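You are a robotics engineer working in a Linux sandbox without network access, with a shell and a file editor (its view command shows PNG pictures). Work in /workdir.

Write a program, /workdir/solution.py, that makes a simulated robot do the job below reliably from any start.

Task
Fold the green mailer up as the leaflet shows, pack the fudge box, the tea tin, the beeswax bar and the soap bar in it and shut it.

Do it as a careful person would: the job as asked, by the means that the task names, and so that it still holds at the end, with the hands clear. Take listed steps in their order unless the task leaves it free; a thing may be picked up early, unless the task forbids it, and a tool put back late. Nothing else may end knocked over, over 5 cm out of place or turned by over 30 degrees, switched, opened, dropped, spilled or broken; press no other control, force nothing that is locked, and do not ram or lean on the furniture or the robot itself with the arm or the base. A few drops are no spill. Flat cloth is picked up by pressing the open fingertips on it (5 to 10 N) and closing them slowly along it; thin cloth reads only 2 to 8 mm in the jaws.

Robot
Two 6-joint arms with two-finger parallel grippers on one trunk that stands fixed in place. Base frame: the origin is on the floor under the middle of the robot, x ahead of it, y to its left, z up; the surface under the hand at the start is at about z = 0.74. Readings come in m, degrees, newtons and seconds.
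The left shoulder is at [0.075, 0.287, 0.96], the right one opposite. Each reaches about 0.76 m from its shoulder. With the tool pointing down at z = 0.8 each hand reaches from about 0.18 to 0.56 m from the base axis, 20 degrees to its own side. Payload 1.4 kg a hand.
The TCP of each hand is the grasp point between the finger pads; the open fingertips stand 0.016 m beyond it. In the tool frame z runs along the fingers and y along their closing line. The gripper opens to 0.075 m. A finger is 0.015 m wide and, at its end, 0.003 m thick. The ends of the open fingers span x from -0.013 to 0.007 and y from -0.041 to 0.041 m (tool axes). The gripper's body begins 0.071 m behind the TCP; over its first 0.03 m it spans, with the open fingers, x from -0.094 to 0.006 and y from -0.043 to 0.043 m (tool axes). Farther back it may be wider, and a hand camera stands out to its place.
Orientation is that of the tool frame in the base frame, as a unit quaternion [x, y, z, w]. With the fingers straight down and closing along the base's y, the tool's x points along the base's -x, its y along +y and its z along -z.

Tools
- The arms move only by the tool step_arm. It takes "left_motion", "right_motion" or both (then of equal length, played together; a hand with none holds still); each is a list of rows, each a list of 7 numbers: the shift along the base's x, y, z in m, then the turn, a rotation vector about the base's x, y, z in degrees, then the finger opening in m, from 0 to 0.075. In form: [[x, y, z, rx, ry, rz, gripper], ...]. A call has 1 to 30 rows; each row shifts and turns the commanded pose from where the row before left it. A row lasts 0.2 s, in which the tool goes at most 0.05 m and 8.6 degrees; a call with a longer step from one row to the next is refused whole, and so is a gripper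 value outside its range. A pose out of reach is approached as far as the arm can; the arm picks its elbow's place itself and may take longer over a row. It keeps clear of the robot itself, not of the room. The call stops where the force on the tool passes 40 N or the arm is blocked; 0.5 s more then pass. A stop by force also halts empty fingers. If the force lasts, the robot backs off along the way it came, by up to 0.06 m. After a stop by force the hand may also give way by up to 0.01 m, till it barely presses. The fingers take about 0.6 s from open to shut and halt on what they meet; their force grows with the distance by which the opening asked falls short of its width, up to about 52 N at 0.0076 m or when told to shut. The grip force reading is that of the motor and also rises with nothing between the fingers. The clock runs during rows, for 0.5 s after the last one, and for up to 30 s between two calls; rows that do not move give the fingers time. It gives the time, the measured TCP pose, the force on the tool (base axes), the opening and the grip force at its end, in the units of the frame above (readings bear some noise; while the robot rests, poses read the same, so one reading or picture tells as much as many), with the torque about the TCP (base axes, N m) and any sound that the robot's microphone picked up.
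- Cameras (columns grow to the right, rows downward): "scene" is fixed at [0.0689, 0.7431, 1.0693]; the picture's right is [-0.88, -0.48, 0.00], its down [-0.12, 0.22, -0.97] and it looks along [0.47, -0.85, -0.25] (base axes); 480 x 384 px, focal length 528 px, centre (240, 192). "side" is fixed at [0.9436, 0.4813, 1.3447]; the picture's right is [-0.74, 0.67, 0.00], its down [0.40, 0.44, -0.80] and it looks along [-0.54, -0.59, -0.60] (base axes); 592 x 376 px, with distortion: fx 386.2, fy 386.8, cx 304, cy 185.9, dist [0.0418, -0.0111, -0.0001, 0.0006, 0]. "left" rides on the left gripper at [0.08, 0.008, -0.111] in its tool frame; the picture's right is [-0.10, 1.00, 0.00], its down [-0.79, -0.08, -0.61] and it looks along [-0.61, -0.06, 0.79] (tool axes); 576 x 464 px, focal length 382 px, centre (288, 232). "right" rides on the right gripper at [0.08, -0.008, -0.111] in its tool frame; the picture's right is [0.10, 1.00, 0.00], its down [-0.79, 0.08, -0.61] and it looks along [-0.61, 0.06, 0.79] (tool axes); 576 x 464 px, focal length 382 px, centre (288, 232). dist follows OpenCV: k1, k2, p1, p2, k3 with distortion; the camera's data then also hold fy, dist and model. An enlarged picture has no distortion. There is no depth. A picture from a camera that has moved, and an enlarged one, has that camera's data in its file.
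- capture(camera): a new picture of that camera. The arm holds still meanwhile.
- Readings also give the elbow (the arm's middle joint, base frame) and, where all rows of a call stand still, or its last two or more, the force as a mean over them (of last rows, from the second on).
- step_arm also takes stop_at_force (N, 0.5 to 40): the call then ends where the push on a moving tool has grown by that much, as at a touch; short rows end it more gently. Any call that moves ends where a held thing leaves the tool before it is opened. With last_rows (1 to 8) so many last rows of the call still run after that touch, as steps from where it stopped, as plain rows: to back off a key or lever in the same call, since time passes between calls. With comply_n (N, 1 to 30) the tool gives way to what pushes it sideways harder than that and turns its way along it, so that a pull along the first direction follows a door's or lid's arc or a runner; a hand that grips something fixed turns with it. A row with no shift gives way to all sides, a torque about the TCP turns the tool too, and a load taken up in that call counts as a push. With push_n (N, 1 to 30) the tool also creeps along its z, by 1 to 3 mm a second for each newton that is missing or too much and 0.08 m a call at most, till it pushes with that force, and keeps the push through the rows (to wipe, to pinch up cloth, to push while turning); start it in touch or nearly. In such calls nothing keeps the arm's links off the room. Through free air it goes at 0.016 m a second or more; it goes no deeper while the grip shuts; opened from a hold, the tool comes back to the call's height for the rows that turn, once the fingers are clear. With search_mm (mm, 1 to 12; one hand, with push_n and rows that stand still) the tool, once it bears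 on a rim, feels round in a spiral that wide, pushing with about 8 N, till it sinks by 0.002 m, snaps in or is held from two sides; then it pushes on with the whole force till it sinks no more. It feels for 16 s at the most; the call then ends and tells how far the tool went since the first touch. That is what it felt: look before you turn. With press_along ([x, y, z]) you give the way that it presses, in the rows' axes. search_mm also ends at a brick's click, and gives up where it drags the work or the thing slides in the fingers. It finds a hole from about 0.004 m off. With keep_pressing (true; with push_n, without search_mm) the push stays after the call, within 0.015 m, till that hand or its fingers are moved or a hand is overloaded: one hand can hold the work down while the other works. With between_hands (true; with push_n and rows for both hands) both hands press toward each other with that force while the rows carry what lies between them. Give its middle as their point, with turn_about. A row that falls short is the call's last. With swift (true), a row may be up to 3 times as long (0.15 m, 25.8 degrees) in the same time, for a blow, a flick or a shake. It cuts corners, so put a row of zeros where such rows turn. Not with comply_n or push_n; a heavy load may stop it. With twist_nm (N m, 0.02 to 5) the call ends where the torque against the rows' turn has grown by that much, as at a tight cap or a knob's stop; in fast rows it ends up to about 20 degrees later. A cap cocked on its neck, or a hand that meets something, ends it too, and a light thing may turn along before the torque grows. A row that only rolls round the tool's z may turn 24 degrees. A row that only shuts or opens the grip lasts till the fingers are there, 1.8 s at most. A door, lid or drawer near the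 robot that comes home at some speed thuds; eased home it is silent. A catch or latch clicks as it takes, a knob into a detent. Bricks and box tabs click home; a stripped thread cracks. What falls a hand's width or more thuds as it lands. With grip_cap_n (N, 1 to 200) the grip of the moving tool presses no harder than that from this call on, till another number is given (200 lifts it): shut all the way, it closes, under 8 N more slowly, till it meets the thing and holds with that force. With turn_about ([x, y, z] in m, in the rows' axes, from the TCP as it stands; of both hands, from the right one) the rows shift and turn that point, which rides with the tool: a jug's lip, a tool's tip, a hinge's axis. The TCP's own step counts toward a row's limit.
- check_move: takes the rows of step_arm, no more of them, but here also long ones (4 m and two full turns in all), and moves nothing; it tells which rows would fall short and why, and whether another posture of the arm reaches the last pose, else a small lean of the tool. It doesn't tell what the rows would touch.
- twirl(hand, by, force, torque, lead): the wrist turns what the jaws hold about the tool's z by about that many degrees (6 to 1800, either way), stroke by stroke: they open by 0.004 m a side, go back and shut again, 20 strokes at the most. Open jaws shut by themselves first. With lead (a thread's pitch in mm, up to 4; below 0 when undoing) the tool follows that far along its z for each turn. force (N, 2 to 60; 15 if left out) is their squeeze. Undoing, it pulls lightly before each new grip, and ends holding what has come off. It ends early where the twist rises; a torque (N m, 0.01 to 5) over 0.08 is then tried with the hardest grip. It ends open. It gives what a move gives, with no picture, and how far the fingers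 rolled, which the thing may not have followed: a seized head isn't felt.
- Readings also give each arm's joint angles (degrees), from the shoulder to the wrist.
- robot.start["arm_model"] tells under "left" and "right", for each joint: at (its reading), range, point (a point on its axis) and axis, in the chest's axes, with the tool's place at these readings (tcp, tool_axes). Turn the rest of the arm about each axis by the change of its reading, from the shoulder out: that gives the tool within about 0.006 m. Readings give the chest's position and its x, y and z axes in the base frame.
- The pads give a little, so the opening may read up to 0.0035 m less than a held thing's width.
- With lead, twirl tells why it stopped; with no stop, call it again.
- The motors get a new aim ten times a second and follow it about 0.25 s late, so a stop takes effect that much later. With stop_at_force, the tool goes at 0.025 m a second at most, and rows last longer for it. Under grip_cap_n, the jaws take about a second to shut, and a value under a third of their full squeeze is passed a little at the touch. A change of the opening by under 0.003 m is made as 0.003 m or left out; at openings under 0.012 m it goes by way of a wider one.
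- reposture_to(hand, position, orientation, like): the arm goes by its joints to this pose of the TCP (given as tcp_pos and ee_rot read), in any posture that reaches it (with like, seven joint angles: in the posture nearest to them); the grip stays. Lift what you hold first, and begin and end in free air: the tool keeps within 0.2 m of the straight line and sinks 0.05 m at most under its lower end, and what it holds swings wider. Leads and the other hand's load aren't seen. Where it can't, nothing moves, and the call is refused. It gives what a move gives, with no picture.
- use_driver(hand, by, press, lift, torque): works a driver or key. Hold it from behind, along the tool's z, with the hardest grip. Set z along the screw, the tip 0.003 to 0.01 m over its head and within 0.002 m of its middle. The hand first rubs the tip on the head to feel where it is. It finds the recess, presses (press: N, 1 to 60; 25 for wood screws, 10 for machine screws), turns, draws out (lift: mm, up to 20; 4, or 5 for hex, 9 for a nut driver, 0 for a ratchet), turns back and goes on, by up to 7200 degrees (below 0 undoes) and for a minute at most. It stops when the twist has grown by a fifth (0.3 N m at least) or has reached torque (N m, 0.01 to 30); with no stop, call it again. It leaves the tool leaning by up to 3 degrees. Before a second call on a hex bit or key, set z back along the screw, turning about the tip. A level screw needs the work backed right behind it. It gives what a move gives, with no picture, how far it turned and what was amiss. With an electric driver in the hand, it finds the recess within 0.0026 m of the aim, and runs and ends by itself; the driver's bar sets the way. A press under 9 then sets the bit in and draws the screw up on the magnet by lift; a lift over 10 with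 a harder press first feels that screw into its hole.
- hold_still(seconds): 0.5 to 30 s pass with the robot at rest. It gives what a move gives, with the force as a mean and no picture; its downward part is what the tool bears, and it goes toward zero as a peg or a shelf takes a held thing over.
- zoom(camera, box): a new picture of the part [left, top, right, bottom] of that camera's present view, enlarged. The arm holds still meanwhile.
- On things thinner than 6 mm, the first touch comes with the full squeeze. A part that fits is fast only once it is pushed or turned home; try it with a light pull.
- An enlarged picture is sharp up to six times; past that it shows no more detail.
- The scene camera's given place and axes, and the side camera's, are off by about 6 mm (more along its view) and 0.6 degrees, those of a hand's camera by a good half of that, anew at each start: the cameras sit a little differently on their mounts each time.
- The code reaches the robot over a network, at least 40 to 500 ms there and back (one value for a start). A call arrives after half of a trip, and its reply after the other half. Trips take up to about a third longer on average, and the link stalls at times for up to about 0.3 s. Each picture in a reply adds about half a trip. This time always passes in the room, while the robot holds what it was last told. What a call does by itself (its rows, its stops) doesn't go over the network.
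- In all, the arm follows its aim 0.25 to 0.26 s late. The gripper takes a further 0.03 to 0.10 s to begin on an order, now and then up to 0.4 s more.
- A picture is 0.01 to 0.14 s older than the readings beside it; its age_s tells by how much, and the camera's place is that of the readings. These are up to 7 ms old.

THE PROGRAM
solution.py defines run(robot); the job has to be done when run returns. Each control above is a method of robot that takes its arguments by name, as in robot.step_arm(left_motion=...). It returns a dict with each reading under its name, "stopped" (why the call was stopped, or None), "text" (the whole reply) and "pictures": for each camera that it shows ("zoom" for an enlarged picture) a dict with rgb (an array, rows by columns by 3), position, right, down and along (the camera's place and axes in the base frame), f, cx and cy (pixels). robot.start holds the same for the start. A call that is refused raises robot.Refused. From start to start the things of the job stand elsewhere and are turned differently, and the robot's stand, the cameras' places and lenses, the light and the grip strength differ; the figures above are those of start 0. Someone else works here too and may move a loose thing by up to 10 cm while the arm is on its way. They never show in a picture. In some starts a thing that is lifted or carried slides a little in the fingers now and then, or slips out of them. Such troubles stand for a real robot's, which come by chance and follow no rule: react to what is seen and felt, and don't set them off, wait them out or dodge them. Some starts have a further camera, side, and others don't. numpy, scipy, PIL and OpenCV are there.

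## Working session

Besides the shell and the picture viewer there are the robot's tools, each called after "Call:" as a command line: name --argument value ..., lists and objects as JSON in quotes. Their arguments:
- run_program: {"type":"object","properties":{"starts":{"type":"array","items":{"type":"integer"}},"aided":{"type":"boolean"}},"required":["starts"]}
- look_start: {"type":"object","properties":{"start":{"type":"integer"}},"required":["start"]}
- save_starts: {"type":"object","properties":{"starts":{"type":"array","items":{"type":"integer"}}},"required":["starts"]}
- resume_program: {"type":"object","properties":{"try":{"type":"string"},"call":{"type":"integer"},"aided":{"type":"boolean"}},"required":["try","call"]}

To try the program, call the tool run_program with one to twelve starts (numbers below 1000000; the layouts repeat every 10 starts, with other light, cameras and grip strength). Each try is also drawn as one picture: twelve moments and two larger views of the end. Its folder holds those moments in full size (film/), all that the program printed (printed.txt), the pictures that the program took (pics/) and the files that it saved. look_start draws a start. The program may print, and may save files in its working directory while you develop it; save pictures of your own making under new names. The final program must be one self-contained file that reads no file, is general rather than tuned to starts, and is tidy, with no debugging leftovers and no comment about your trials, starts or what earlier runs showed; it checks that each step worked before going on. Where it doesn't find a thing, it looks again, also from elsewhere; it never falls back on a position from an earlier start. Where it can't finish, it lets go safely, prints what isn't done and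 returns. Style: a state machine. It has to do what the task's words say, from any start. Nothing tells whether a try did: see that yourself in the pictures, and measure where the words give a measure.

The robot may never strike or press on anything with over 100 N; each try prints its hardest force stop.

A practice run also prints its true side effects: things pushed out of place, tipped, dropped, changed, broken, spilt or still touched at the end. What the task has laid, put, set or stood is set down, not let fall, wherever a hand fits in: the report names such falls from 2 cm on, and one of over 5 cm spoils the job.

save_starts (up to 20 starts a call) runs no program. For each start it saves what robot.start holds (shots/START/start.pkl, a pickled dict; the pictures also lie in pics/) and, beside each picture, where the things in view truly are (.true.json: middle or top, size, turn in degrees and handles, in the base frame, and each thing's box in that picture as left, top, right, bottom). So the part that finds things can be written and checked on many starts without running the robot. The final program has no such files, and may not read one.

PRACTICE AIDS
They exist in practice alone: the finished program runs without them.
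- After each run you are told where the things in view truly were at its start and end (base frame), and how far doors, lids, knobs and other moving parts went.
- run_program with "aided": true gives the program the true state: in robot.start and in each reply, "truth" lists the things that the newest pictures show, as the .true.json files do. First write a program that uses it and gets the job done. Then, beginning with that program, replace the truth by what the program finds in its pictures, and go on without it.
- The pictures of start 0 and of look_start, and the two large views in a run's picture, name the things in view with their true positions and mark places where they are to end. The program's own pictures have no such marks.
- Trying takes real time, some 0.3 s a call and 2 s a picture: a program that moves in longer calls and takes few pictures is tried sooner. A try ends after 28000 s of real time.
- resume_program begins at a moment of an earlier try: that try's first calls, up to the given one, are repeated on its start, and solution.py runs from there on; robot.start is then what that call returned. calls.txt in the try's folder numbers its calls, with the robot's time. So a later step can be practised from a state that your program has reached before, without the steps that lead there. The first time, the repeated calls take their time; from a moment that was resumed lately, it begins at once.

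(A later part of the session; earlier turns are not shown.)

```bash
cd /workdir; cat dev/b_arm.py dev/e_rig.py
```

```text
# ---------------------------------------------------------------- the arms

SIDE = {"left": 1, "right": -1}
JOINTS = [0, 1, 3, 4, 5, 6]
TIP = Frame((0, 0, 0.016))
WRIST = vec(-0.044, 0, -0.182)
OPEN, SHUT = 0.075, 0.0
TRUNK = vec(0.162, 0.85)                          # the x and z of the trunk's upper front edge
STIFFNESS = vec(80, 80, 80, 10, 10, 10)           # N m per radian, joint by joint
DRAG = np.radians([0.2, 0.8, 0.55, 0.33, 0.38, 0.48])  # how far a joint trails its command
FLEX = np.radians([0.06, 0.05, 0.1, 0.66, 0.6, 0.6])    # radians per N m, unseen by the readings
LINK_MASS = (1.2, 0.9, 0.6, 0.8)

# The arm's error terms and their spreads: joint zeros, sag, backlash, base and camera mount.
ZERO, SAG, LASH, BASE, MOUNT = (slice(6 * k, 6 * k + 6) for k in range(5))
ERROR_SPREAD = np.r_[np.radians([0.7, 0.7, 0.7, 3, 3, 3]), np.radians([0.01, 0.06, 0.1, 0.4, 0.3, 0.01]),
                     np.radians([0.1] * 6), [0.015] * 3, np.radians([0.8] * 3),
                     [0.003] * 3, np.radians([0.4] * 3)]


def finger_hulls(gap):
    """Convex pieces of the fingers and their rail, in the fingertip frame."""
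    sections = [(0.0, -0.006, 0.003), (-0.018, -0.022, 0.007), (-0.046, -0.05, 0.014),
                (-0.066, -0.094, 0.023), (-0.088, -0.094, 0.023)]
    hulls = [[(x, side * (gap / 2 + y), z) for z, back, thick in pair for x in (0.006, back) for y in (0, thick)]
             for side in (1, -1) for pair in zip(sections, sections[1:])]
    hulls.append([(x, y, z) for x in (0.008, -0.096) for y in (-0.05, 0.05) for z in (-0.074, -0.106)])
    return np.array(hulls)


class Arm:
    """One arm: its kinematics as read, and the errors that lie between reading and truth."""

    def __init__(self, name, start):
        model, chest = start["arm_model"][name], vec(*start["chest position"])
        self.name, self.side = name, SIDE[name]
        self.at = np.radians(model["at"])[JOINTS]
        self.range = np.radians(model["range"])[JOINTS]
        self.points = np.array(model["point"])[JOINTS] + chest
        self.axes = np.array([unit(a) for a in np.array(model["axis"])[JOINTS]])
        self.rest = Frame(model["tcp"] + chest, orthonormal(np.array(model["tool_axes"]).T)) @ TIP
        self.error = np.zeros(30)
        self.read(start)
        self.mount = self.reading.inverse() @ camera_frame(start["pictures"][name])
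        self.lose_track()
        self.sense, self.trim, self.drag = np.zeros(6), np.zeros(6), DRAG.copy()
        self.doubt = np.tile(np.diag(np.radians([0.4, 0.2]) ** 2), (6, 1, 1))
        self.grip = self.gap

    def lose_track(self):
        """Take the readings for the command, which is not known exactly."""
        self.sent, self.command, self.wanted = self.reading, self.q.copy(), self.q.copy()
        self.load = np.zeros(6)

    def read(self, reply):
        name = self.name
        self.reading = Frame(reply[name + "_tcp_pos"], Rotation.from_quat(reply[name + "_ee_rot"]).as_matrix()) @ TIP
        self.q = self.solve(self.reading, np.radians(reply[name + "_joint angles"])[JOINTS])[0]
        self.gap = reply[name + "_finger_gap"]

    def chain(self, q):
        """The fingertip frame, and each joint's point and axis, at joint angles q."""
        axes, shift = np.eye(3), np.zeros(3)
        points, lines = np.empty((6, 3)), np.empty((6, 3))
        for j, (line, point, angle) in enumerate(zip(self.axes, self.points, q - self.at)):
            points[j], lines[j] = axes @ point + shift, axes @ line
            axes = axes @ rot(line * angle)
            shift = points[j] - axes @ point
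        return Frame(shift, axes) @ self.rest, points, lines

    def jacobian(self, q):
        tip, points, lines = self.chain(q)
        return tip, np.vstack([np.cross(lines, tip.origin - points).T, lines.T])

    def solve(self, goal, q, offset=0.0):
        """Joint angles for a fingertip frame, and by how much they miss it (m); at a joint's end the turn gives way."""
        weight, (low, high) = vec(1, 1, 1, 0.05, 0.05, 0.05), self.range.T + offset + [[0.01], [-0.01]]
        for _ in range(40):
            tip, jacobian = self.jacobian(q)
            miss, jacobian = goal.minus(tip) * weight, jacobian * weight[:, None]
            step = np.zeros(6)
            for _ in range(2):
                jacobian = jacobian * ~((q <= low) & (step < 0) | (q >= high) & (step > 0))
                step = np.linalg.solve(jacobian.T @ jacobian + 1e-6 * np.eye(6), miss @ jacobian)
            if np.abs(step).max() < 2e-5:
                break
            q = np.clip(q + step * min(1, 0.4 / np.abs(step).max()), low, high)
        return q, np.linalg.norm(miss)

    def gravity(self, q):
        tip, points, lines = self.chain(q)
        centres = [points[1:3].mean(0), points[2:4].mean(0), points[4], tip @ vec(-0.044, 0, -0.116)]
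        weights = 9.8 * np.array(LINK_MASS)[:, None] * (np.arange(6) <= np.array([[1], [2], [3], [5]]))
        arms = np.array(centres)[:, None] - points
        return (weights * (arms[..., 0] * lines[:, 1] - arms[..., 1] * lines[:, 0])).sum(0)

    def footing(self, error):
        axes = rot(error[BASE][3:])
        return Frame(self.points[0] - axes @ self.points[0] + error[BASE][:3], axes)

    def true_tip(self, q, lag, error, torque=None):
        torque = self.gravity(q) if torque is None else torque
        bent = q + error[ZERO] + error[SAG] * torque + error[LASH] * np.tanh(lag / 0.002)
        return self.footing(error) @ self.chain(bent)[0]

    def true_mount(self, error):
        return self.mount.nudged(error[MOUNT])

    @property
    def tip(self):
        """Where the fingertips truly are."""
        return self.true_tip(self.q - self.flex(self.q, self.load), self.command - self.q, self.error)

    @property
    def goal(self):
        """Where the fingertips are meant to be."""
        return self.true_tip(self.wanted - self.flex(self.wanted, self.load), np.zeros(6), self.error)

    @property
    def miss(self):
        """How far the fingertips are from their goal (m); a degree counts as a good millimetre and a half."""
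        step = self.tip.minus(self.goal)
        return max(np.linalg.norm(step[:3]), np.linalg.norm(step[3:]) / 11)

    @property
    def push(self):
        """The force that the fingertips exert, judged by how far the joints stay behind."""
        levers = self.jacobian(self.q)[1][:3].T / STIFFNESS[:, None]
        return self.load[:3] + np.linalg.lstsq(levers, self.wanted - self.q, rcond=None)[0]

    def hulls(self):
        """Convex pieces that hold the whole arm."""
        tip, (_, shoulder, elbow, knuckle, motor, _) = self.tip, self.chain(self.q)[1]
        wrist, palm, eye = tip @ np.array([WRIST, (-0.044, 0, -0.125), self.mount.origin])
        limbs = [(shoulder, elbow, 0.06), (elbow, knuckle, 0.06), (knuckle, wrist, 0.04), (wrist, palm, 0.032),
                 (wrist, wrist + 0.07 * unit(motor - wrist), 0.034), (palm, eye, 0.007), (eye, eye, 0.025)]
        return [*(tip @ finger_hulls(self.gap)), *(np.r_[a + r * CUBE, b + r * CUBE] for a, b, r in limbs)]

    def flex(self, q, load):
        """How far the links bend back behind the joints' readings under a load."""
        return FLEX * (load @ self.jacobian(q)[1]) if load.any() else 0

    def angles_for(self, goal, near=None, load=np.zeros(6)):
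        """The joint readings that put the fingertips truly at `goal`, and the miss (m)."""
        near = self.wanted if near is None else near
        offset = self.error[ZERO] + self.error[SAG] * self.gravity(near)
        q, miss = self.solve(self.footing(self.error).inverse() @ goal, near + offset, offset)
        return q - self.error[ZERO] - self.error[SAG] * self.gravity(q - offset) + self.flex(q, load), miss

    def sweep(self, end, count):
        """Joint angles on the way to `end`, lifted where the fingertips would sag."""
        way = np.linspace(self.wanted, end, count + 1)
        tips = [self.chain(q)[0] for q in way]
        heights = np.linspace(tips[0].origin[2], tips[-1].origin[2], count + 1)
        return [self.solve(tip.shifted((height - tip.origin[2]) * Z), q)[0] if height > tip.origin[2] + 0.001 else q
                for q, tip, height in zip(way, tips, heights)][1:]

    def learn(self):
        """In free air: revise each joint's offset and drag from where it has come to rest."""
        short = self.wanted - self.q
        for j, sense in enumerate(self.sense):
            doubt, cause = self.doubt[j] + np.diag(np.radians([0.1, 0.05]) ** 2), vec(1, sense)
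            gain = doubt @ cause / (cause @ doubt @ cause + np.radians(0.12) ** 2)
            self.doubt[j] = doubt - np.outer(gain, cause @ doubt)
            self.trim[j], self.drag[j] = (self.trim[j], self.drag[j]) + gain * np.clip(short[j], -0.015, 0.015)
        self.drag = np.clip(self.drag, 0.3 * DRAG, 2 * DRAG)
        self.sense = np.where(np.abs(short) > 0.001, np.sign(short), self.sense)

    def outreach(self, frame):
        """The frame, tilted away from the shoulder as far as the arm needs to reach it in comfort."""
        axis = np.cross(unit((frame.origin - self.points[0]) * vec(1, 1, 0)), Z)
        tilted = [Frame(frame.origin, turn(axis, tilt) @ frame.axes) for tilt in range(0, 52, 3)]
        return max(tilted, key=lambda option: min(self.slack(option), 8))

    def posture(self, goal):
        """As angles_for, whatever the arm's present posture."""
        bearing = -self.side * azimuth(goal @ WRIST - self.points[0])
        seeds = [np.radians([bearing, 40, 80, 50, yaw, roll]) for yaw in (45, 90, 135) for roll in (-80, 0, 80)]
        return self.angles_for(goal, max(seeds, key=lambda q: np.trace(self.chain(q)[0].axes.T @ goal.axes)))

    def slack(self, goal):
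        """The least distance of a joint from its end at `goal` (degrees); negative if out of reach."""
        q, miss = self.posture(goal)
        if miss > 0.0002:
            return -1000 * miss
        return np.degrees(min(np.abs(q[:, None] - self.range).min(), q[2] - np.radians(50)))

    def comfort(self, goal):
        """The slack at `goal`, or less if the hand comes near the trunk."""
        parts = goal @ np.array([self.mount.origin, WRIST, (-0.08, 0.04, -0.09), (-0.08, -0.04, -0.09)])
        room = np.hypot(*np.maximum(parts[:, ::2] - TRUNK, 0).T).min() - 0.04
        return min(self.slack(goal), room / 0.003)


# ---------------------------------------------------------------- the robot

HIGH = 0.975
JOINT_STEP = np.radians([5, 5, 6, 8, 8, 8])


class Trouble(Exception):
    """A step did not work."""


class Stop:
    """A point on a hand's way: the fingertips' frame, their opening, and the force they should exert."""

    def __init__(self, frame, grip=None, force=(0, 0, 0), torque=(0, 0, 0)):
        self.frame = Frame(frame.origin, frame.axes * [1, np.sign(np.linalg.det(frame.axes)), 1])
        self.grip, self.load = grip, np.r_[force, torque].astype(float)


def raised(stop, height):
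    return Stop(stop.frame.shifted(height * Z), stop.grip)


def withdrawn(stop, length):
    return Stop(stop.frame @ Frame((0, 0, -length)), stop.grip)


class Rig:
    """Moves the arms by their true fingertip frames, and takes pictures with corrected cameras."""

    def __init__(self, robot):
        self.robot = robot
        self.arms = {name: Arm(name, robot.start) for name in SIDE}
        self.left, self.right = self.arms.values()
        self.fixed = {name: {k: v for k, v in picture.items() if k != "rgb"} | {"size": picture["rgb"].shape[1::-1]}
                      for name, picture in robot.start["pictures"].items() if name not in SIDE}
        self.corrections = {name: np.zeros(6) for name in self.fixed}
        self.clicks, self.slips, self.table_colours = 0, 0, {}

    def other(self, arm):
        return self.right if arm is self.left else self.left

    def absorb(self, reply):
        self.clicks += sum(line.count("click") for line in reply["text"].splitlines() if line.startswith("heard"))
        for arm in self.arms.values():
            arm.read(reply)

    def row(self, arm, angles, grip, load):
        """The row that takes the arm's command on to a new aim."""
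        arm.sense = np.clip(arm.sense + (angles - arm.wanted) / 0.004, -1, 1)
        arm.wanted, arm.grip, arm.load = angles, grip, load
        jacobian = arm.jacobian(arm.wanted)[1]
        command = arm.wanted + arm.trim + arm.drag * arm.sense + jacobian.T @ arm.load / STIFFNESS
        arm.command = np.clip(command, arm.range[:, 0] + 0.005, arm.range[:, 1] - 0.005)
        frame = arm.chain(arm.command)[0]
        step = (frame @ TIP.inverse()).minus(arm.sent @ TIP.inverse())
        arm.sent = frame
        return np.r_[step[:3], np.degrees(step[3:]), arm.grip]

    def send(self, aims, **options):
        """Take the arms through their aims (joint angles, opening, load), a row each; tells how many were passed."""
        rows, origin = {arm.name + "_motion": [] for arm in aims}, []
        for count, together in enumerate(zip(*aims.values())):
            steps = [self.row(arm, *aim) for arm, aim in zip(aims, together)]
            parts = int(max(max(np.linalg.norm(s[:3]) / 0.048, np.linalg.norm(s[3:6]) / 8.4) for s in steps)) + 1
            origin += [count] * parts
            for motion, step in zip(rows.values(), steps):
                motion += [[*map(float, step[:6] / parts), float(step[6])]] * parts
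        for i in range(0, len(origin), 30):
            reply = self.robot.step_arm(**{name: motion[i:i + 30] for name, motion in rows.items()}, **options)
            self.absorb(reply)
            lost = re.search(r"row (\d+) \((\w+) hand\).*left the tool", reply["stopped"] or "")
            if lost and (self.arms[lost[2]].grip > 0 or self.arms[lost[2]].gap > 0.0008):
                self.slips += 1
                for arm in self.arms.values():
                    arm.sent = arm.reading
                return origin[min(i + int(lost[1]), len(origin)) - 1]
            if reply["stopped"] or "out of reach" in reply["text"]:
                for arm in self.arms.values() if reply["stopped"] else aims:
                    arm.lose_track()
                raise Trouble(f"the arm stopped short: {reply['stopped'] or 'out of reach'}")
        return origin[-1] + 1

    def move(self, ways, speed=0.15, rest=1, **options):
        """Take each arm through its stops; the arms pass their stops together. `speed` is in m/s."""
        ways = {arm: way if isinstance(way, list) else [way] for arm, way in ways.items()}
        plans = {arm: [] for arm in ways}
        lasts = {arm: Stop(arm.goal, arm.grip, *arm.load.reshape(2, 3)) for arm in ways}
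        for stops in zip(*ways.values()):
            count = 1
            for last, stop in zip(lasts.values(), stops):
                step = stop.frame.minus(last.frame)
                length = max(np.linalg.norm(step[:3]), 0.2 * np.linalg.norm(step[3:]), 0.003 * np.linalg.norm(stop.load - last.load))
                length = max(length, abs(stop.grip - last.grip) / 2 if stop.grip and last.grip else 0)
                count = max(count, int(np.ceil(length / (0.2 * speed) - 0.05)))
            for arm, stop in zip(ways, stops):
                last, plan = lasts[arm], plans[arm]
                grip = last.grip if stop.grip is None else stop.grip
                for share in np.arange(1, count + 1) / count:
                    load = last.load + share * (stop.load - last.load)
                    q, miss = arm.angles_for(last.frame.blend(stop.frame, share), plan[-1][0] if plan else None, load)
                    if miss > 0.012 and share == 1:
                        raise Trouble(f"the {arm.name} hand cannot reach {stop.frame.origin.round(3)}")
                    plan.append((q, last.grip + share * (grip - last.grip) if grip and last.grip else grip, load))
                lasts[arm] = Stop(stop.frame, grip, *stop.load.reshape(2, 3))
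        self.play(plans, rest, **options)

    def travel(self, stops, rest=0):
        """Swing each arm to a stop through free air, joint by joint."""
        for arm in stops:
            self.resume(arm)
        ends = {arm: arm.posture(stop.frame) for arm, stop in stops.items()}
        if any(miss > 0.008 for _, miss in ends.values()):
            raise Trouble("a hand cannot reach its place")
        count = 1 + int(max(np.abs((q - arm.wanted) / JOINT_STEP).max() for arm, (q, _) in ends.items()))
        self.play({arm: [(q, arm.grip if stops[arm].grip is None else stops[arm].grip, np.zeros(6))
                         for q in arm.sweep(end, count)] for arm, (end, _) in ends.items()}, rest)

    def play(self, plans, rest, **options):
        """Run through each arm's aims and stay for `rest` rows; go on where open fingers have merely lost touch."""
        plans = {arm: plan + plan[-1:] * rest for arm, plan in plans.items()}
        for _ in range(4):
            total, passed = len(next(iter(plans.values()))), self.send(plans, **options)
            if passed == total:
                return
            plans = {arm: plans.get(arm, [(arm.wanted, arm.grip, arm.load)] * total)[passed:] for arm in self.arms.values()}
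        raise Trouble("the fingers keep losing touch")

    def resume(self, arm, beyond=0.004):
        """In free air: give an arm that is astray its command outright, since rows that fall short leave that unknown."""
        if arm.miss >= beyond:
            arm.sent = arm.chain(arm.command)[0]
            tcp = arm.sent @ TIP.inverse()
            self.absorb(self.robot.reposture_to(
                hand=arm.name, position=tcp.origin.tolist(), orientation=Rotation.from_matrix(tcp.axes).as_quat().tolist(),
                like=np.degrees(np.insert(arm.command, 2, 0)).tolist()))

    def settle(self, *arms, within=0.001):
        """In free air: correct the commands till the fingertips are where they are wanted."""
        before = {arm: (arm.trim.copy(), arm.drag.copy()) for arm in arms}
        for arm in arms:
            self.resume(arm)
        for _ in range(4):
            astray = [arm for arm in arms if arm.miss > within]
            if not astray:
                return
            for arm in astray:
                arm.learn()
            self.play({arm: [(arm.wanted, arm.grip, arm.load)] for arm in astray}, 1)
        if max(arm.miss for arm in arms) > 0.006:
            for arm in arms:
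                arm.trim, arm.drag = before[arm]
            raise Trouble("something is in the way of a hand")

    def pinch(self, spots, back=0.045, aside=0.0, rise=0.03):
        """Bring each hand's open fingers from `back` and `aside` round the card at its spot, and shut them on it."""
        ready = {arm: Stop(withdrawn(spot, back).frame.shifted(aside * arm.side * Y), spot.grip) for arm, spot in spots.items()}
        self.travel({arm: raised(withdrawn(spot, 0.005), rise) for arm, spot in ready.items()})
        self.move(ready, 0.15, rest=2)
        self.settle(*spots, within=0.003)
        self.move(spots, 0.08)
        self.move({arm: Stop(spot.frame, SHUT) for arm, spot in spots.items()}, rest=4)
        self.check_pinch(*spots)

    def check_pinch(self, *arms):
        for arm in arms:
            if not 0.0009 < arm.gap < 0.007:
                raise Trouble(f"the {arm.name} hand has not got the card")

    def back_off(self):
        """Unload and open the low hands, and draw them out and up."""
        spots = {arm: Stop(arm.tip if arm.load.any() else arm.goal, np.clip(arm.gap + 0.008, 0.03, OPEN))
                 for arm in self.arms.values() if arm.goal.origin[2] < HIGH - 0.005 or arm.gap < 0.02}
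        if spots:
            self.move(spots, 0.1, rest=3, grip_cap_n=200)
        for arm, spot in spots.items():
            out = withdrawn(spot, 0.05)
            for stop in (out, raised(out, np.clip(HIGH - out.frame.origin[2], 0, 0.08))):
                with suppress(Trouble):
                    self.move({arm: stop}, 0.1, rest=0)

    def look(self, arm):
        """A view from the arm's own camera; it notes the joints, for learning the arm's errors."""
        picture = self.robot.capture(camera=arm.name)["pictures"][arm.name]
        arm.q = arm.solve(camera_frame(picture) @ arm.mount.inverse(), arm.q)[0]
        view = View(picture, arm.tip @ arm.true_mount(arm.error), (0.0015, np.radians(0.3)))
        view.q, view.lag, view.gap = arm.q.copy(), arm.command - arm.q, arm.gap
        view.hide(arm.tip @ finger_hulls(arm.gap), 16)
        view.hide(self.other(arm).hulls(), 6)
        if arm.name not in self.table_colours:
            self.table_colours[arm.name] = view.lightest_wood()
        view.table_colour = self.table_colours[arm.name]
        return view

    def watch(self, name, points=None):
        """A view from a fixed camera, enlarged to hold `points`."""
        camera = self.fixed[name]
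        frame = camera_frame(camera).nudged(self.corrections[name])
        box = np.r_[0, 0, camera["size"]]
        if points is not None:
            local = frame.inverse() @ points
            pixels = local[:, :2] / np.maximum(local[:, 2:], 0.05) * camera["f"] + [camera["cx"], camera["cy"]]
            low, high = np.maximum(pixels.min(0) - 8, 0), np.minimum(pixels.max(0) + 8, camera["size"])
            if (high - low > 20).all():
                box = np.r_[low, high]
        picture = self.robot.zoom(camera=name, box=[int(b) for b in box])["pictures"]["zoom"]
        view = View(picture, frame, (0.001, np.radians(0.1)))
        view.hide(self.left.hulls() + self.right.hulls(), 6)
        return view
```

```bash
cd /workdir; cat dev/c_mailer.py; cat dev/z_dev.py
```

```text
# ---------------------------------------------------------------- the mailer
# Its frame: the origin under the middle of the floor, x to its right side, y toward the lid.

TABLE = 0.74
CARD = 2.9 * MM
FRONT_Y, BACK_Y, SIDE_X, EAR_X, WALL = -0.0665, 0.0665, 0.1083, 0.105, 0.0632
LID_Y, TUCK_Y, WING_X, INNER = 0.1297, 0.259, 0.0972, 0.0607
CREASE_STIFFNESS = {"front": 1.0, "back": 1.0, "lid": 0.6, "tuck": 0.65, "ear": 0.27, "side": 0.65, "wing": 0.25}


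def springback(angle):
    """Where a crease comes to rest after it was bent to `angle`."""
    return max(0.565 * (angle - 8), 0)


def resistance(kind, angle, most=0):
    """The moment that holds a crease at `angle` when it has been bent to `most` before."""
    return CREASE_STIFFNESS[kind] * np.radians(max(angle - springback(max(angle, most)), 0))


def mirrored(half):
    return half + [(-x, y) for x, y in half[::-1] if x]


def panel_table():
    """Each panel's name, parent, a point of its crease, the way it extends, and its outline (mm)."""
    panels = [
        ("floor", None, (0, 0), (0, 1), mirrored([(108.3, -66.5), (108.3, 66.5)])),
        ("front", "floor", (0, -66.5), (0, -1), mirrored(
            [(0, -118.5), (4, -119.3), (7.8, -121.7), (10.2, -125.3), (11, -129.5), (105.3, -129.5), (105.3, -66.5)])),
        ("back", "floor", (0, 66.5), (0, 1), mirrored([(105.3, 66.5), (105.3, 129.7)])),
        ("lid", "back", (0, 129.7), (0, 1), mirrored([(97.2, 129.7), (97.2, 259.3)])),
        ("tuck", "lid", (0, 259.3), (0, 1), mirrored(
            [(92, 259.3), (92, 296), (90.5, 303.5), (86, 310), (79.5, 314.3), (72, 315.8)]))]
    ear = [(105.3, 69.5), (163.5, 69.5), (166.5, 72.5), (166.5, 112), (143, 124.5), (105.3, 126.8)]
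    wing = [(97.2, 131.4), (104, 132.5), (112, 136.5), (120, 142.3), (128, 150.5), (135, 159.5),
            (150.3, 187), (150.3, 234), (97.2, 252.8)]
    for hand, s in SIDE.items():
        for name, parent, crease, outline in (
                ("front ear", "front", (105.3, -66.5), [(x, -y) for x, y in ear]),
                ("back ear", "back", (105.3, 66.5), ear),
                ("outer", "floor", (108.3, 0), [(108.3, -68), (171.4, -68), (171.4, 68), (108.3, 68)]),
                ("top", hand + " outer", (171.4, 0), [(171.4, -64.5), (177.8, -64.2), (177.8, 64.2), (171.4, 64.5)]),
                ("inner", hand + " top", (177.8, 0), [(177.8, -64.2), (238.5, -61), (238.5, 61), (177.8, 64.2)]),
                ("wing", "lid", (97.2, 129.7), wing)):
            panels.append((f"{hand} {name}", parent, (-s * crease[0], crease[1]), (-s, 0), [(-s * x, y) for x, y in outline]))
    return panels


class Pattern:
    """The die-cut shape: which panel lies where, and points along all edges."""
    CELL, CORNER, SPACING = 0.25 * MM, vec(-0.26, -0.15), 2 * MM

    def __init__(self):
        table = panel_table()
        self.names = [row[0] for row in table]
        self.parent = [self.names.index(row[1]) if row[1] else -1 for row in table]
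        self.crease = np.array([(x * MM, y * MM, CARD / 2) for _, _, (x, y), _, _ in table])
        self.axis = np.array([np.cross(vec(*row[3], 0), Z) for row in table])
        self.outlines = [np.array(row[4]) * MM for row in table]
        self.moves_with = np.eye(len(table), dtype=bool)
        for k, parent in enumerate(self.parent[1:], 1):
            self.moves_with[k] |= self.moves_with[parent]
        slots = [np.array([(99.3, 20.8), (104, 20.8), (104, 48.3), (99.3, 48.3)]) * [a * MM, b * MM]
                 for a in (1, -1) for b in (1, -1)]
        loops = [(k, loop, k) for k, loop in enumerate(self.outlines)] + [(0, loop, -1) for loop in slots]
        self.map = np.zeros((1920, 2080), np.uint8)
        for _, loop, fill in loops:
            corners = np.int32(np.round(((loop - self.CORNER) / self.CELL - 0.5) * 16))
            cv2.fillPoly(self.map, [corners], fill + 1, shift=4)
        rows = []
        for k, loop, fill in loops:
            following = np.roll(loop, -1, 0)
            winding = np.sign(np.sum(loop[:, 0] * following[:, 1] - loop[:, 1] * following[:, 0]))
            for a, b in zip(loop, following):
                count = int(np.ceil(np.linalg.norm(b - a) / self.SPACING))
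                out = unit(vec(b[1] - a[1], a[0] - b[0])) * (winding if fill >= 0 else -winding)
                rows += [(*(a + (b - a) * (i + 0.5) / count), *out, k) for i in range(count)]
        rows = np.array(rows)
        self.edge, self.outward, self.owner = rows[:, :2], rows[:, 2:4], rows[:, 4].astype(int)
        self.neighbour = self.panel_at(self.edge + 0.6 * MM * self.outward)
        self.tree = cKDTree(self.edge[::4])

    def distance(self, xy):
        """How far points lie beside the flat blank."""
        return np.where(self.panel_at(xy) < 0, self.tree.query(xy, distance_upper_bound=0.2)[0], 0)

    def panel_at(self, xy):
        """The panel's index at points of the flat blank, -1 beside it."""
        cell = np.clip((xy - self.CORNER) / self.CELL, 0, vec(2079, 1919)).astype(int)
        return self.map[cell[..., 1], cell[..., 0]].astype(int) - 1


PATTERN = Pattern()


class Mailer:
    """The mailer's place and the angles of its creases (degrees; 90 is folded)."""

    def __init__(self, frame, angles=None):
        self.frame = frame
        self.angles = dict.fromkeys(PATTERN.names, 0.0) | (angles or {})

    def bent(self, angles):
        return Mailer(self.frame, self.angles | angles)

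    def rocked(self, degrees):
        """With the floor tilted up about the back crease by that much."""
        hinge, axes = self.frame @ vec(0, BACK_Y, 0), turn(Z, self.frame.yaw)
        level = Frame(vec(*hinge[:2], TABLE) - axes @ vec(0, BACK_Y, 0), axes)
        return Mailer(level @ swing(vec(0, BACK_Y, CARD / 2), X, -degrees), self.angles)

    @property
    def tilt(self):
        return -np.degrees(np.arcsin(self.frame.axes[2, 1]))

    def panels(self):
        """For each panel, the motion that takes its flat place to its place in the room."""
        frames = [self.frame]
        for k, name in enumerate(PATTERN.names[1:], 1):
            frames.append(frames[PATTERN.parent[k]] @ swing(PATTERN.crease[k], PATTERN.axis[k], self.angles[name]))
        return frames

    def panel(self, name):
        return self.panels()[PATTERN.names.index(name)]

    def flap(self, name, angle=None):
        """A flap's frame, at its own angle or another: x along its crease, y out across it, z off its inner face.

        Flaps that mirror each other get frames that do, so some of these are left-handed.
        """
        k = PATTERN.names.index(name)
        out = np.cross(Z, PATTERN.axis[k])
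        along = X if out[1] else -Y if "front" in name else Y
        lying = Frame(PATTERN.crease[k], np.c_[along, out, Z])
        return self.bent({} if angle is None else {name: angle}).panel(name) @ lying

    def corners(self):
        return np.concatenate([frame @ np.c_[outline, np.zeros(len(outline))]
                               for frame, outline in zip(self.panels(), PATTERN.outlines)])

    def hem(self):
        """Points on the card, a little inside the panels' edges."""
        inner = np.c_[PATTERN.edge - 0.004 * PATTERN.outward, np.zeros(len(PATTERN.edge))]
        return np.concatenate([frame @ inner[PATTERN.owner == k][::8] for k, frame in enumerate(self.panels())])

    def visible_edges(self, eye):
        """Edge points of the faces seen from `eye`: places, outward directions, tangents and panels."""
        frames = self.panels()
        origins, axes = np.array([f.origin for f in frames]), np.array([f.axes for f in frames])
        eyes = np.einsum("kji,kj->ki", axes, eye - origins)
        facing = eyes[:, 2] > CARD / 2
        keep = (PATTERN.neighbour < 0) | (facing[PATTERN.neighbour] != facing[PATTERN.owner])
        owner, outward = PATTERN.owner[keep], PATTERN.outward[keep]
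        local = np.c_[PATTERN.edge[keep], CARD * facing[owner]]
        points = np.einsum("nij,nj->ni", axes[owner], local) + origins[owner]
        sight = points - eye
        seen = np.abs((sight * axes[owner, :, 2]).sum(1)) > 0.1 * np.linalg.norm(sight, axis=1)
        for k in range(len(frames)):
            rays = sight @ axes[k]
            share = (CARD / 2 - eyes[k, 2]) / np.where(np.abs(rays[:, 2]) < 1e-9, 1e-9, rays[:, 2])
            hit = PATTERN.panel_at(eyes[k, :2] + share[:, None] * rays[:, :2]) == k
            seen &= ~(hit & (share > 0) & (share < 0.998) & (owner != k))
        plane = axes[owner[seen], :, :2]
        return (points[seen], np.einsum("nij,nj->ni", plane, outward[seen]),
                np.einsum("nij,nj->ni", plane, outward[seen][:, ::-1] * [-1, 1]), owner[seen])


# ---------------------------------------------------------------- development aids
import pickle, os, time, traceback, io, glob
np.set_printoptions(precision=1, suppress=True, linewidth=200)
LOG = open('log.txt', 'w')
def P(*a): _print(*[np.round(x, 2) if isinstance(x, float) else x for x in a], file=LOG, flush=True)
import builtins; _print = builtins.print
def print(*a): P('!!', *[x[:70] for x in a])
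SPY=[None]
class Spy:
    job = None
    def __init__(s, robot, n=0): s.robot, s.n, s.start, s.Refused, s.last, s.T = robot, n, robot.start, robot.Refused, robot.start, {}; s.note(robot.start); SPY[0]=s
    def note(s, r):
        for t in r.get('truth') or ():
            o = s.T.get(t['name']); s.T[t['name']] = t
            if o and s.job and 'now' not in t and 'centre' in t and 'inside' not in t['name']:
                d = np.linalg.norm(vec(*t['centre']) - o['centre']); h = s.job.packer.holding
                f = sys._getframe(); names = set()
                while f: names.add(f.f_code.co_name); f = f.f_back
                own = names & ({'shove', 'lift_front', 'fold_front', 'overfold', 'raise_side', 'square_up'} if 'mailer' in t['name'] else {'draw_in', 'put', 'square_up', 'nudge'})
                if d > 0.018 and not own and not (h and h[0].name == t['name']) and not any(g.packed and g.name == t['name'] for g in s.job.packer.goods): P(f"   [{s.n}] JUMP {t['name']} {d*1000:.0f} {t['yaw']-o['yaw']:.0f}", *(names & {'travel','hover','pinch','hold','tour','scan','release'}))
    def __getattr__(s, name):
        def call(**k):
            s.n += 1; r = getattr(s.robot, name)(**k); s.last = r; s.note(r)
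            extra = [l for l in r['text'].split('\n') if not l.startswith(('left_', 'right_', 'time_s', 'chest', 'truth', 'stops so far')) and 'joints allow' not in l]
            if extra and name not in ('zoom', 'capture') and extra!=['stopped: None']: P('   [%d]' % s.n, ' | '.join(extra)[:300].replace('; the commanded pose is now the measured one',' (reset)').replace(' (the readings are from after the stop)',''), *([r.get('left_ft_force'), r.get('right_ft_force')] if r.get('stopped') else []))
            return r
        return call
def short(k): return k.replace('right ','R').replace('left ','L').replace('front ear','fE').replace('back ear','bE')
def true_mailer(spy):
    return spy.T['green mailer'], {n[13:].replace('lid wing', 'wing').replace('wall top', 'top').replace(' wall', '').replace(' flap', ''): t['now'] for n, t in spy.T.items() if 'now' in t}
def now_angles(spy): return {n[13:].replace('lid wing', 'wing').replace('wall top', 'top').replace(' wall', '').replace(' flap', ''): t['now'] for t in spy.last.get('truth') or () for n in [t['name']] if 'now' in t}
def T(spy, tag=''):
    if 'green mailer' in spy.T:
        m = spy.T['green mailer']; P('  [%d]' % spy.n, tag, '|', *[round(c*1000) for c in m['centre']], m['yaw'], f"t{m['tilt']}" if m['tilt'] else '', ' '.join(f"{short(k)}={v:.0f}" for k, v in now_angles(spy).items() if abs(v) > 1.5))
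    else: P('  [%d]' % spy.n, tag)
def overlay(view, mailer, name):
    im = view.rgb.copy(); im[view.hidden > 0] = im[view.hidden > 0] * 0.8 + 30
    for x, y in view.project(mailer.visible_edges(view.frame.origin)[0]):
        if abs(x) < 2000 and abs(y) < 2000: cv2.circle(im, (int(x), int(y)), 0, (255, 0, 255), -1)
    cv2.imwrite(name + '.png', im[..., ::-1])
class _Pk(pickle.Pickler):
    def persistent_id(s, o):
        if isinstance(o, type) and globals().get(o.__name__) is o and o.__module__ == Frame.__module__: return o.__name__
        if isinstance(o, Spy) or type(o).__name__ == 'function' and o.__name__ in ('<lambda>', 'yellow', 'azure', 'white', 'crimson'): return 'SPY'
    def reducer_override(s, o):
        if type(o).__module__ == Frame.__module__ and globals().get(type(o).__name__) is type(o): return object.__new__, (type(o),), {k:v for k,v in o.__dict__.items() if k not in ('tones','wood','green_edges','glare')}
        return NotImplemented
class _Un(pickle.Unpickler):
    def persistent_load(s, n): return globals()[n]
def dump(o, name): _Pk(open(name + '.pkl', 'wb')).dump(o)
def load(path): return _Un(open(glob.glob('/workdir/runs/' + path + '.pkl')[0], 'rb')).load()
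def state(arm, M=None):
    t, g = arm.tip, arm.goal
    if M is not None: t, g = M.inverse() @ t, M.inverse() @ g
    return f'{arm.name[0]} {t.origin * 1000} m{np.round(t.minus(g)[:3] * 1000).astype(int)} r{np.degrees(np.linalg.norm(t.minus(g)[3:])):.0f} g{arm.gap * 1000:.1f}'
def wrapped(cls, name):
    def deco(f):
        old = getattr(cls, name); setattr(cls, name, lambda *a, **k: f(old, *a, **k))
    return deco
import sys
def where():
    f = sys._getframe(3); return f'{f.f_code.co_name}'
@wrapped(Rig, 'move')
def _(old, rig, ways, *a, **k):
    old(rig, ways, *a, **k); spy = rig.robot; m = spy.job.folder.mailer
    if m: M = m.rocked(0).frame; T(spy, '.' + where() + ' ' + ' ; '.join(state(a, M) + (f" P{np.round(M.axes.T@a.push).astype(int)}" if a.load.any() else '') + f" F{np.linalg.norm(spy.last[a.name+'_ft_force']):.0f}/{spy.last[a.name+'_gripper_force']:.0f}" for a in ways))
@wrapped(Rig, 'travel')
def _(old, rig, ways, *a, **k):
    old(rig, ways, *a, **k); T(rig.robot, '.' + where() + ' travel ' + ''.join(a.name[0] for a in ways))
_refit = refit
def refit(views, mailer, *a, **k):
    t0 = time.process_time(); res = _refit(views, mailer, *a, **k); _, sh, m = res; spy = SPY[0]; A = now_angles(spy)
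    tm = spy.T.get('green mailer'); err = '' if not tm else f"err {np.round(m.frame.origin[:2]*1000-vec(*tm['centre'][:2])*1000).astype(int)} {wrap(m.frame.yaw-tm['yaw']):.0f}"
    P(' see', *np.round(m.frame.origin[:2]*1000).astype(int), f'{m.frame.yaw:.0f} t{np.degrees(np.arccos(m.frame.axes[2,2])):.0f} {err} sh {sh:.2f}', ' '.join(f"{short(k)}={v:.0f}" + (f"({A[k]:.0f})" if k in A and abs(A[k]-v) > 3 else '') for k, v in m.angles.items() if abs(v) > 4 or abs(A.get(k, 0)) > 9))
    dump((views, mailer, a, k, A), f'v_{spy.n}')
    for i, v in enumerate(views): overlay(v, m, f'o_{spy.n}_{i}')
    return res
def good_err(g, f):
    t = SPY[0].T.get(g.name)
    if f is None: return f'{g.name[:4]} none'
    return f"{g.name[:4]} {np.round(f.origin[:2]*1000).astype(int)} {f.yaw:.0f}" + (f" e{np.round((f.origin[:2]-t['centre'][:2])*1000).astype(int)} {(f.yaw-t['yaw']+90)%180-90:.0f}" if t else '')
_bare = bare_table
def bare_table(views): dump((views, SPY[0].T), f'scan_{SPY[0].n}'); return _bare(views)
@wrapped(Packer, 'scan')
def _(old, p, goods): old(p, goods); P(' scan', *[good_err(g, g.frame) + ';' for g in goods])
@wrapped(Good, 'locate')
def _(old, g, view, frame, reach, spin):
    f, c = old(g, view, frame, reach, spin); free=0
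    if spin < 90 and SPY[0] and reach < .021:
        d = (frame.inverse() @ f).minus(Frame()); P(' loc', good_err(g, f), f'c{c:.2f} d{np.round(d[:2]*1000).astype(int)}'); dump((view, frame, reach, spin, free, g.name), f'g_{SPY[0].n}')
    return f, c
@wrapped(Packer, 'put')
def _(old, p, frame, slide=0.):
    g = p.holding[0]; old(p, frame, slide); frame = frame.shifted(slide); t = SPY[0].T.get(g.name); P(' put', good_err(g, frame), t and f"t{t['tilt']}")
@wrapped(Packer, 'inspect')
def _(old, p, views, m):
    old(p, views, m)
    if not SPY[0]: return
    T = SPY[0].T; tm = T.get('green mailer'); out = []
    for g in p.goods:
        if g.packed:
            t = T.get(g.name); tr = np.round(Frame(tm['centre'], turn(Z, tm['yaw'])).inverse() @ t['centre'] * 1000).astype(int) if t and tm else ''
            out.append(f"{g.name[:4]} " + (f"{np.round((m.frame.inverse() @ g.frame.origin)[:2] * 1000).astype(int)} {(g.frame.yaw - m.frame.yaw) % 180:.0f}" if g.frame else 'none') + f" ({tr});")
    if out: P(' put inside', *out)
@wrapped(Survey, 'add')
def _(old, s, name, view, *a):
    f0 = view.frame; ok = old(s, name, view, *a); s.__dict__.setdefault('note', []).append(name[0] + (f'{np.linalg.norm((view.frame@Frame((0,0,.2))).minus(f0@Frame((0,0,.2)))[:3])*1000:.0f}' if ok else '-')); return ok
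@wrapped(Survey, 'tour')
def _(old, s, poses): old(s, poses); P(' tour', *s.note); s.note = []
@wrapped(Job, 'look_at_blank')
def _(old, j, *a):
    v = old(j, *a); f = j.folder.mailer.frame; T(SPY[0], f'blank {np.round(f.origin[:2]*1000).astype(int)} {f.yaw:.0f}'); return v
@wrapped(Job, 'step')
def _(old, j):
    spy = j.rig.robot
    if getattr(j, 'lastn', -1) != spy.n or True: dump((j, spy.T), f'c_{spy.n}')
    if j.state in STOP or j.state in DOUBTS and j.visits[j.state] > (TRIES if j.state not in PATIENCE else PATIENCE[j.state] * 3 // 4): P("STOPPED at", j.state); j.state = "done"; return
    if getattr(j, 'lastn', -1) != spy.n: P(f"== {j.state} @{spy.n}")
    j.lastn = spy.n; st = j.state; old(j)
    if j.state != st: j.lastn = -1
    if j.state == 'done' and spy.T: 
        m = spy.T['green mailer']; M = Frame(m['centre'], turn(Z, m['yaw'])); P('END', *[f"{n[:4]} {np.round((M.inverse()@t['centre'])*1000).astype(int)} t{t['tilt']};" for n, t in spy.T.items() if 'mailer' not in n and 'centre' in t], {short(k): round(v) for k, v in true_mailer(spy)[1].items()})
STOP = (); RESUME = None; TRIES = 3
def run(robot):
    try:
        if RESUME and robot.start['time_s'] > 1:
            job, TT = load(RESUME[0] + '/c_%d' % RESUME[1]); spy = job.rig.robot = Spy(robot, RESUME[1]); spy.T = TT | spy.T
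            for g, h in zip(job.packer.goods, list_goods()): g.tint, g.slot, g.lean, g.slide = h.tint, h.slot, h.lean, h.slide; g.__dict__.setdefault('nudges', 0)
            job.rig.__dict__.setdefault('slips', 0); job.packer.__dict__.setdefault('hand', 1); job.folder.__dict__.setdefault('vain_looks', 0); job.folder.__dict__.setdefault('locked', {h+' outer' for h in getattr(job,'locked',())})
            job.visits[job.state] -= 1
            if 'patch' in globals(): patch(job)
        else: spy = Spy(robot); job = Job(spy)
        spy.job = job; job.run()
    except Exception: P('CRASH', " < ".join(l.strip().split(', line ')[-1] for l in traceback.format_exc().split("\n") if l.strip().startswith("File"))[-300:]); P(traceback.format_exc().split("\n")[-2][:200])
```

```bash
cd /workdir; ./lv 100_start50 352 385 230; echo ------; ./lv 100_start53 328 362 230
```

```text
 [352] .release l [-56.1 -62.4 40.1] m[-1 4 1] r1 g2.6 F2/52 | 388 -16 742 -89.0 LfE=80 front=90 LbE=75 Router=40 RfE=86 back=64
 [353] .release l [-55. -61.7 41.6] m[0 4 2] r1 g29.7 F3/0 | 388 -16 741 -89.0 LfE=80 front=83 LbE=75 Router=40 RfE=80 back=64
 [354] .release l [-73.4 -65.2 104.3] m[1 0 -1] r0 g29.7 F4/0 | 388 -16 741 -89.0 LfE=80 front=83 Router=40 LbE=75 RfE=80 RbE=75
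 [355] .stand_back travel lr | 388 -16 741 -89.0 RfE=80 LfE=80 Router=40 RbE=75
 see 385 0 -89 t0 err [-3 16] -0 sh 0.53 front=83 back=64 LfE=80 LbE=76 RfE=80 RbE=76 Router=40
== roll_sides @357
 [358] .pinch travel l | 388 -16 741 -89.0 LbE=75 LfE=80 back=64 front=83
 [359] .pinch l [-121.8 37.1 104.1] m[1 2 4] r1 g39.9 F2/0 | 388 -16 741 -89.0 LbE=75 LfE=80 back=64 front=83
 [362] .pinch l [-117.6 45.2 58.1] m[-1 1 2] r0 g39.9 F2/0 | 388 -16 741 -89.0 LbE=75 LfE=80 back=64 front=83
 [363] .pinch l [-116.9 44.6 57.2] m[0 1 1] r0 g2.0 F2/52 | 390 -17 742 -88.0 LbE=75 LfE=80 back=64 front=83
 [364] .hold_back_wall l [-103.1 21. 42.4] m[2 2 4] r0 g2.0 P[0 1 -14] F14/52 | 390 -17 742 -88.0 LbE=89 LfE=80 back=92 front=83
 [365] .begin_roll travel r | 390 -17 741 -88.0 LbE=89 LfE=80 back=92 front=83
 [366] .begin_roll r [203.2 -9.3 53. ] m[0 -1 -1] r0 g0.0 F2/39 | 390 -17 741 -88.0 LbE=89 LfE=80 Router=37 RfE=80
 [367] .begin_roll r [93.2 -5.6 74.1] m[-1 2 4] r1 g60.1 P[-1 0 -3] F6/1 | 390 -17 741 -88.0 Rtop=17 Rinner=46 LbE=89 Router=90 RfE=90 LfE=80 RbE=90
 [368] .roll_side l [-104.7 23.2 44.2] m[0 1 2] r1 g2.0 P[0 0 -6] F8/52 | 390 -17 741 -88.0 Rtop=16 Rinner=46 LbE=90 Router=90 RfE=90 LfE=80 RbE=90
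 [369] .end_roll r [96.1 -5.3 17.3] m[-3 3 7] r1 g31.7 P[1 2 -8] F11/3 | 390 -17 741 -88.0 Rinner=124 Router=90 RfE=90 LbE=90 Rtop=31 RbE=90 LfE=80
 [370] .end_roll r [107.4 -8.4 11.1] m[2 0 -1] r0 g8.3 F3/52 | 389 -17 742 -89.0 Router=90 Rinner=123 RfE=90 LbE=90 Rtop=56 RbE=90 LfE=80
 [371] .end_roll r [107.1 -8.6 11. ] m[1 -1 -1] r0 g8.9 F4/10 | 389 -17 742 -89.0 Router=90 Rinner=121 RfE=90 LbE=90 Rtop=58 RbE=90 LfE=80
 [372] .end_roll r [107.4 -9.1 7.6] m[2 -1 -4] r0 g8.9 F4/10 | 389 -17 742 -89.0 Router=90 Rinner=120 RfE=90 LbE=90 Rtop=60 RbE=90 LfE=80
 [373] .end_roll r [107.4 -9.1 7.9] m[2 -1 -4] r0 g8.3 F4/52 | 389 -17 742 -89.0 Router=90 Rinner=120 RfE=90 LbE=90 Rtop=60 RbE=90 LfE=80
 [374] .end_roll r [106.8 -9. 8. ] m[1 -1 -4] r0 g30.4 F4/0 | 390 -17 742 -89.0 Router=90 Rinner=116 RfE=90 LbE=90 Rtop=52 RbE=90 LfE=80
 [375] .end_roll r [101.8 -4. 19.1] m[-4 4 0] r1 g30.4 F2/0 | 395 -20 742 -86.0 RfE=89 Rinner=110 Router=89 LbE=87 Rtop=48 LfE=80 RbE=90
 [376] .end_roll r [108.7 -7.7 18.1] m[3 0 -1] r1 g8.3 F1/52 | 393 -18 742 -87.0 RfE=90 Router=90 Rinner=122 LbE=88 Rtop=57 LfE=80 RbE=90
 [377] .end_roll r [109. -8. 18.1] m[3 0 -1] r1 g8.9 F1/18 | 393 -17 742 -87.0 RfE=90 Router=90 Rinner=121 LbE=88 Rtop=59 LfE=80 RbE=90
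 [378] .end_roll r [109.4 -7.8 13.9] m[3 0 -5] r1 g8.9 F2/15 | 393 -17 742 -87.0 RfE=90 Router=90 Rinner=119 LbE=89 Rtop=60 LfE=80 RbE=90
 [379] .end_roll r [109.6 -7.7 14. ] m[4 0 -5] r1 g8.3 F1/53 | 393 -17 742 -87.0 RfE=90 Router=90 Rinner=120 LbE=89 Rtop=60 LfE=80 RbE=90
 [380] .end_roll r [105.8 -3.3 17.8] m[0 5 -1] r1 g30.4 F3/0 | 395 -19 742 -86.0 RfE=90 Router=89 Rinner=112 LbE=88 Rtop=50 LfE=80 RbE=90
 [381] .end_roll r [105.7 -3.3 17.8] m[0 5 -1] r1 g30.4 F3/0 | 395 -19 742 -86.0 RfE=90 Router=89 Rinner=112 LbE=88 Rtop=50 LfE=80 RbE=90
 [382] .end_roll r [109. -6.8 17. ] m[3 1 -2] r1 g8.3 F1/52 | 394 -17 742 -87.0 RfE=90 Router=90 Rinner=122 LbE=88 Rtop=57 LfE=80 RbE=90
 [383] .end_roll r [108.9 -6.8 17. ] m[3 1 -2] r1 g8.9 F2/17 | 394 -17 742 -87.0 RfE=90 Router=90 Rinner=121 LbE=88 Rtop=59 LfE=80 RbE=90
 [384] right hand out of reach, approached as far as the arm can: row 5 (row 5: the arm would meet the robot's body; short by 0.01 m and 2.0 degrees)
!! roll sides: the arm stopped short: out of reach
== roll_sides @384
 [385] stopped in row 2 (right hand): the force on the tool passed its limit at 85 N (reset) [-1.4, 1.2, -0.8] [0.8, -1.0, 2.4]
!! roll sides: the arm stopped short: stopped in row 2 (right hand): the 
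== roll_sides @385
------
 [328] .lower_side r [247.5 -8.9 64.7] m[-3 -1 0] r1 g0.0 F3/45 | 376 0 742 -88.0 LfE=81 front=90 LbE=79 Router=41 RfE=87 back=62
 [329] .release l [-56.2 -62.6 40.3] m[0 4 1] r1 g2.4 F3/58 | 376 0 742 -88.0 LfE=81 front=90 LbE=79 Router=41 RfE=87 back=62
 [330] .release l [-55.8 -62.8 40.5] m[0 4 1] r1 g30.4 F2/0 | 376 0 741 -88.0 LfE=81 front=85 LbE=79 Router=41 RfE=81 back=62
 [331] .release l [-75. -64.9 104.6] m[0 1 0] r0 g30.4 F3/0 | 376 0 741 -88.0 LfE=81 front=85 Router=41 LbE=79 RfE=81 RbE=76
 [332] .stand_back travel lr | 376 0 741 -88.0 LfE=81 RfE=81 Router=41 LbE=79
 see 387 1 -88 t0 err [11 1] -0 sh 0.59 front=85 back=61 LfE=81 LbE=80 RfE=81 RbE=78 Router=42
== roll_sides @334
 [335] .pinch travel l | 376 0 741 -88.0 LbE=79 LfE=81 back=62 front=85
 [336] .pinch l [-118.6 40.9 103.8] m[0 2 2] r0 g39.9 F2/0 | 376 0 741 -88.0 LbE=79 LfE=81 back=62 front=85
 [337] .pinch l [-114. 48.5 60.1] m[-1 3 3] r0 g39.9 F2/0 | 376 0 741 -88.0 LbE=79 LfE=81 back=62 front=85
 [338] .pinch l [-113.5 48.2 59.5] m[0 2 2] r0 g2.1 F3/58 | 377 -1 742 -88.0 LbE=79 LfE=81 back=62 front=85
 [339] .hold_back_wall l [-105.1 24.3 47.3] m[1 6 9] r1 g2.1 P[0 2 -17] F15/58 | 378 -1 742 -87.0 LbE=89 LfE=81 back=92 front=85
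 [340] .begin_roll travel r | 378 -1 742 -87.0 LbE=89 LfE=81 back=92 front=85
 [341] .begin_roll r [202. -9.2 56.7] m[0 -1 0] r1 g0.0 F1/44 | 378 -2 742 -87.0 LbE=89 LfE=81 Router=38 RfE=81
 [342] .begin_roll r [92.9 -7.1 73.8] m[-1 1 3] r1 g59.8 P[-1 0 -3] F6/0 | 378 -1 741 -87.0 Rtop=17 Rinner=44 LbE=89 Router=90 RfE=90 LfE=81 RbE=90
 [343] .roll_side l [-104.7 25.7 47.5] m[1 4 6] r1 g2.1 P[1 1 -7] F10/58 | 379 -1 741 -87.0 Rtop=17 Rinner=44 LbE=90 Router=90 RfE=90 LfE=81 RbE=90
 [344] .end_roll r [96.6 -9.1 11.8] m[-3 -1 1] r0 g32.5 P[2 1 -4] F4/1 | 378 -1 742 -88.0 Router=90 Rinner=125 RfE=90 LbE=90 Rtop=32 RbE=90 LfE=81
 [345] .end_roll r [106.5 -13.3 8.4] m[1 -5 -3] r1 g8.4 F3/58 | 377 -1 742 -88.0 Router=90 Rinner=123 RfE=90 LbE=90 Rtop=56 RbE=90 LfE=81
 [346] .end_roll r [107.2 -12.8 8.5] m[1 -5 -3] r1 g8.8 F3/12 | 377 -2 742 -88.0 Router=90 Rinner=121 RfE=90 LbE=90 Rtop=58 RbE=90 LfE=81
 [347] .end_roll r [106.5 -12.7 7.4] m[1 -5 -4] r1 g8.8 F3/12 | 377 -2 742 -88.0 Router=90 Rinner=120 RfE=90 LbE=90 Rtop=60 RbE=90 LfE=81
 [348] .end_roll r [105.9 -13. 7.7] m[0 -5 -4] r1 g8.4 F4/58 | 377 -2 742 -88.0 Router=90 Rinner=120 RfE=90 LbE=90 Rtop=60 RbE=90 LfE=81
 [349] .end_roll r [101.3 -6.8 12.1] m[-4 1 0] r1 g30.4 F3/1 | 381 -4 742 -86.0 RfE=90 Router=89 Rinner=112 LbE=88 Rtop=49 RbE=90 LfE=81
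 [350] .end_roll r [99.7 -6.2 18.7] m[-6 2 0] r1 g30.4 F3/1 | 382 -4 744 -86.0 t2 RfE=90 Rinner=111 Router=89 LbE=88 Rtop=48 LfE=81 RbE=90
 [351] .end_roll r [105.9 -12.4 17.5] m[0 -4 -1] r1 g8.4 F4/59 | 380 -1 742 -87.0 t1 RfE=90 Router=90 Rinner=123 LbE=90 Rtop=57 RbE=90 LfE=81
 [352] .end_roll r [106.3 -12.3 17.5] m[0 -4 -1] r1 g8.8 F3/15 | 380 -1 743 -87.0 t1 RfE=90 Router=90 Rinner=121 LbE=90 Rtop=59 RbE=90 LfE=81
 [353] .end_roll r [106.6 -12.5 12.6] m[1 -4 -6] r1 g8.8 F6/15 | 380 -1 742 -88.0 RfE=90 Router=90 Rinner=119 LbE=90 Rtop=60 RbE=90 LfE=81
 [354] .end_roll r [106.6 -12.6 12.7] m[1 -5 -6] r1 g8.0 F6/58 | 380 -1 742 -88.0 RfE=90 Router=90 Rinner=119 LbE=90 Rtop=60 RbE=90 LfE=81
 [355] .end_roll r [101.5 -6.7 19.9] m[-4 1 1] r1 g30.4 F3/0 | 384 -3 742 -85.0 RfE=89 Rinner=110 Router=89 LbE=88 Rtop=49 LfE=81 RbE=90
 [356] .end_roll r [101.2 -6.6 20. ] m[-5 1 1] r1 g30.4 F3/1 | 385 -4 742 -85.0 RfE=89 Rinner=110 Router=89 LbE=88 Rtop=49 LfE=81 RbE=90
 [357] .end_roll r [107.5 -10.7 18.7] m[2 -3 0] r2 g8.4 F1/58 | 383 -2 742 -87.0 RfE=90 Router=90 Rinner=123 LbE=89 Rtop=57 LfE=81 RbE=90
 [358] .end_roll r [107.7 -10.7 18.8] m[2 -3 0] r1 g8.8 F2/20 | 383 -1 742 -87.0 RfE=90 Router=90 Rinner=121 LbE=89 Rtop=58 LfE=81 RbE=90
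 [359] .end_roll r [106.4 -11.3 17.8] m[0 -3 -1] r2 g8.8 F1/19 | 383 -1 742 -87.0 RfE=90 Router=90 Rinner=119 LbE=89 Rtop=60 LfE=81 RbE=90
 [360] .end_roll r [106.4 -11.3 17.8] m[0 -3 -1] r2 g8.4 F2/58 | 383 -1 742 -87.0 RfE=90 Router=90 Rinner=119 LbE=89 Rtop=60 LfE=81 RbE=90
 [361] .end_roll r [101.6 -6.5 20.4] m[-4 1 2] r1 g30.4 F2/0 | 385 -3 742 -86.0 RfE=89 Rinner=109 Router=89 LbE=88 Rtop=50 LfE=81 RbE=90
 [362] .end_roll r [101.5 -6.5 20.6] m[-5 2 2] r1 g30.4 F3/0 | 385 -3 742 -86.0 RfE=89 Rinner=109 Router=89 LbE=88 Rtop=50 LfE=81 RbE=90
```

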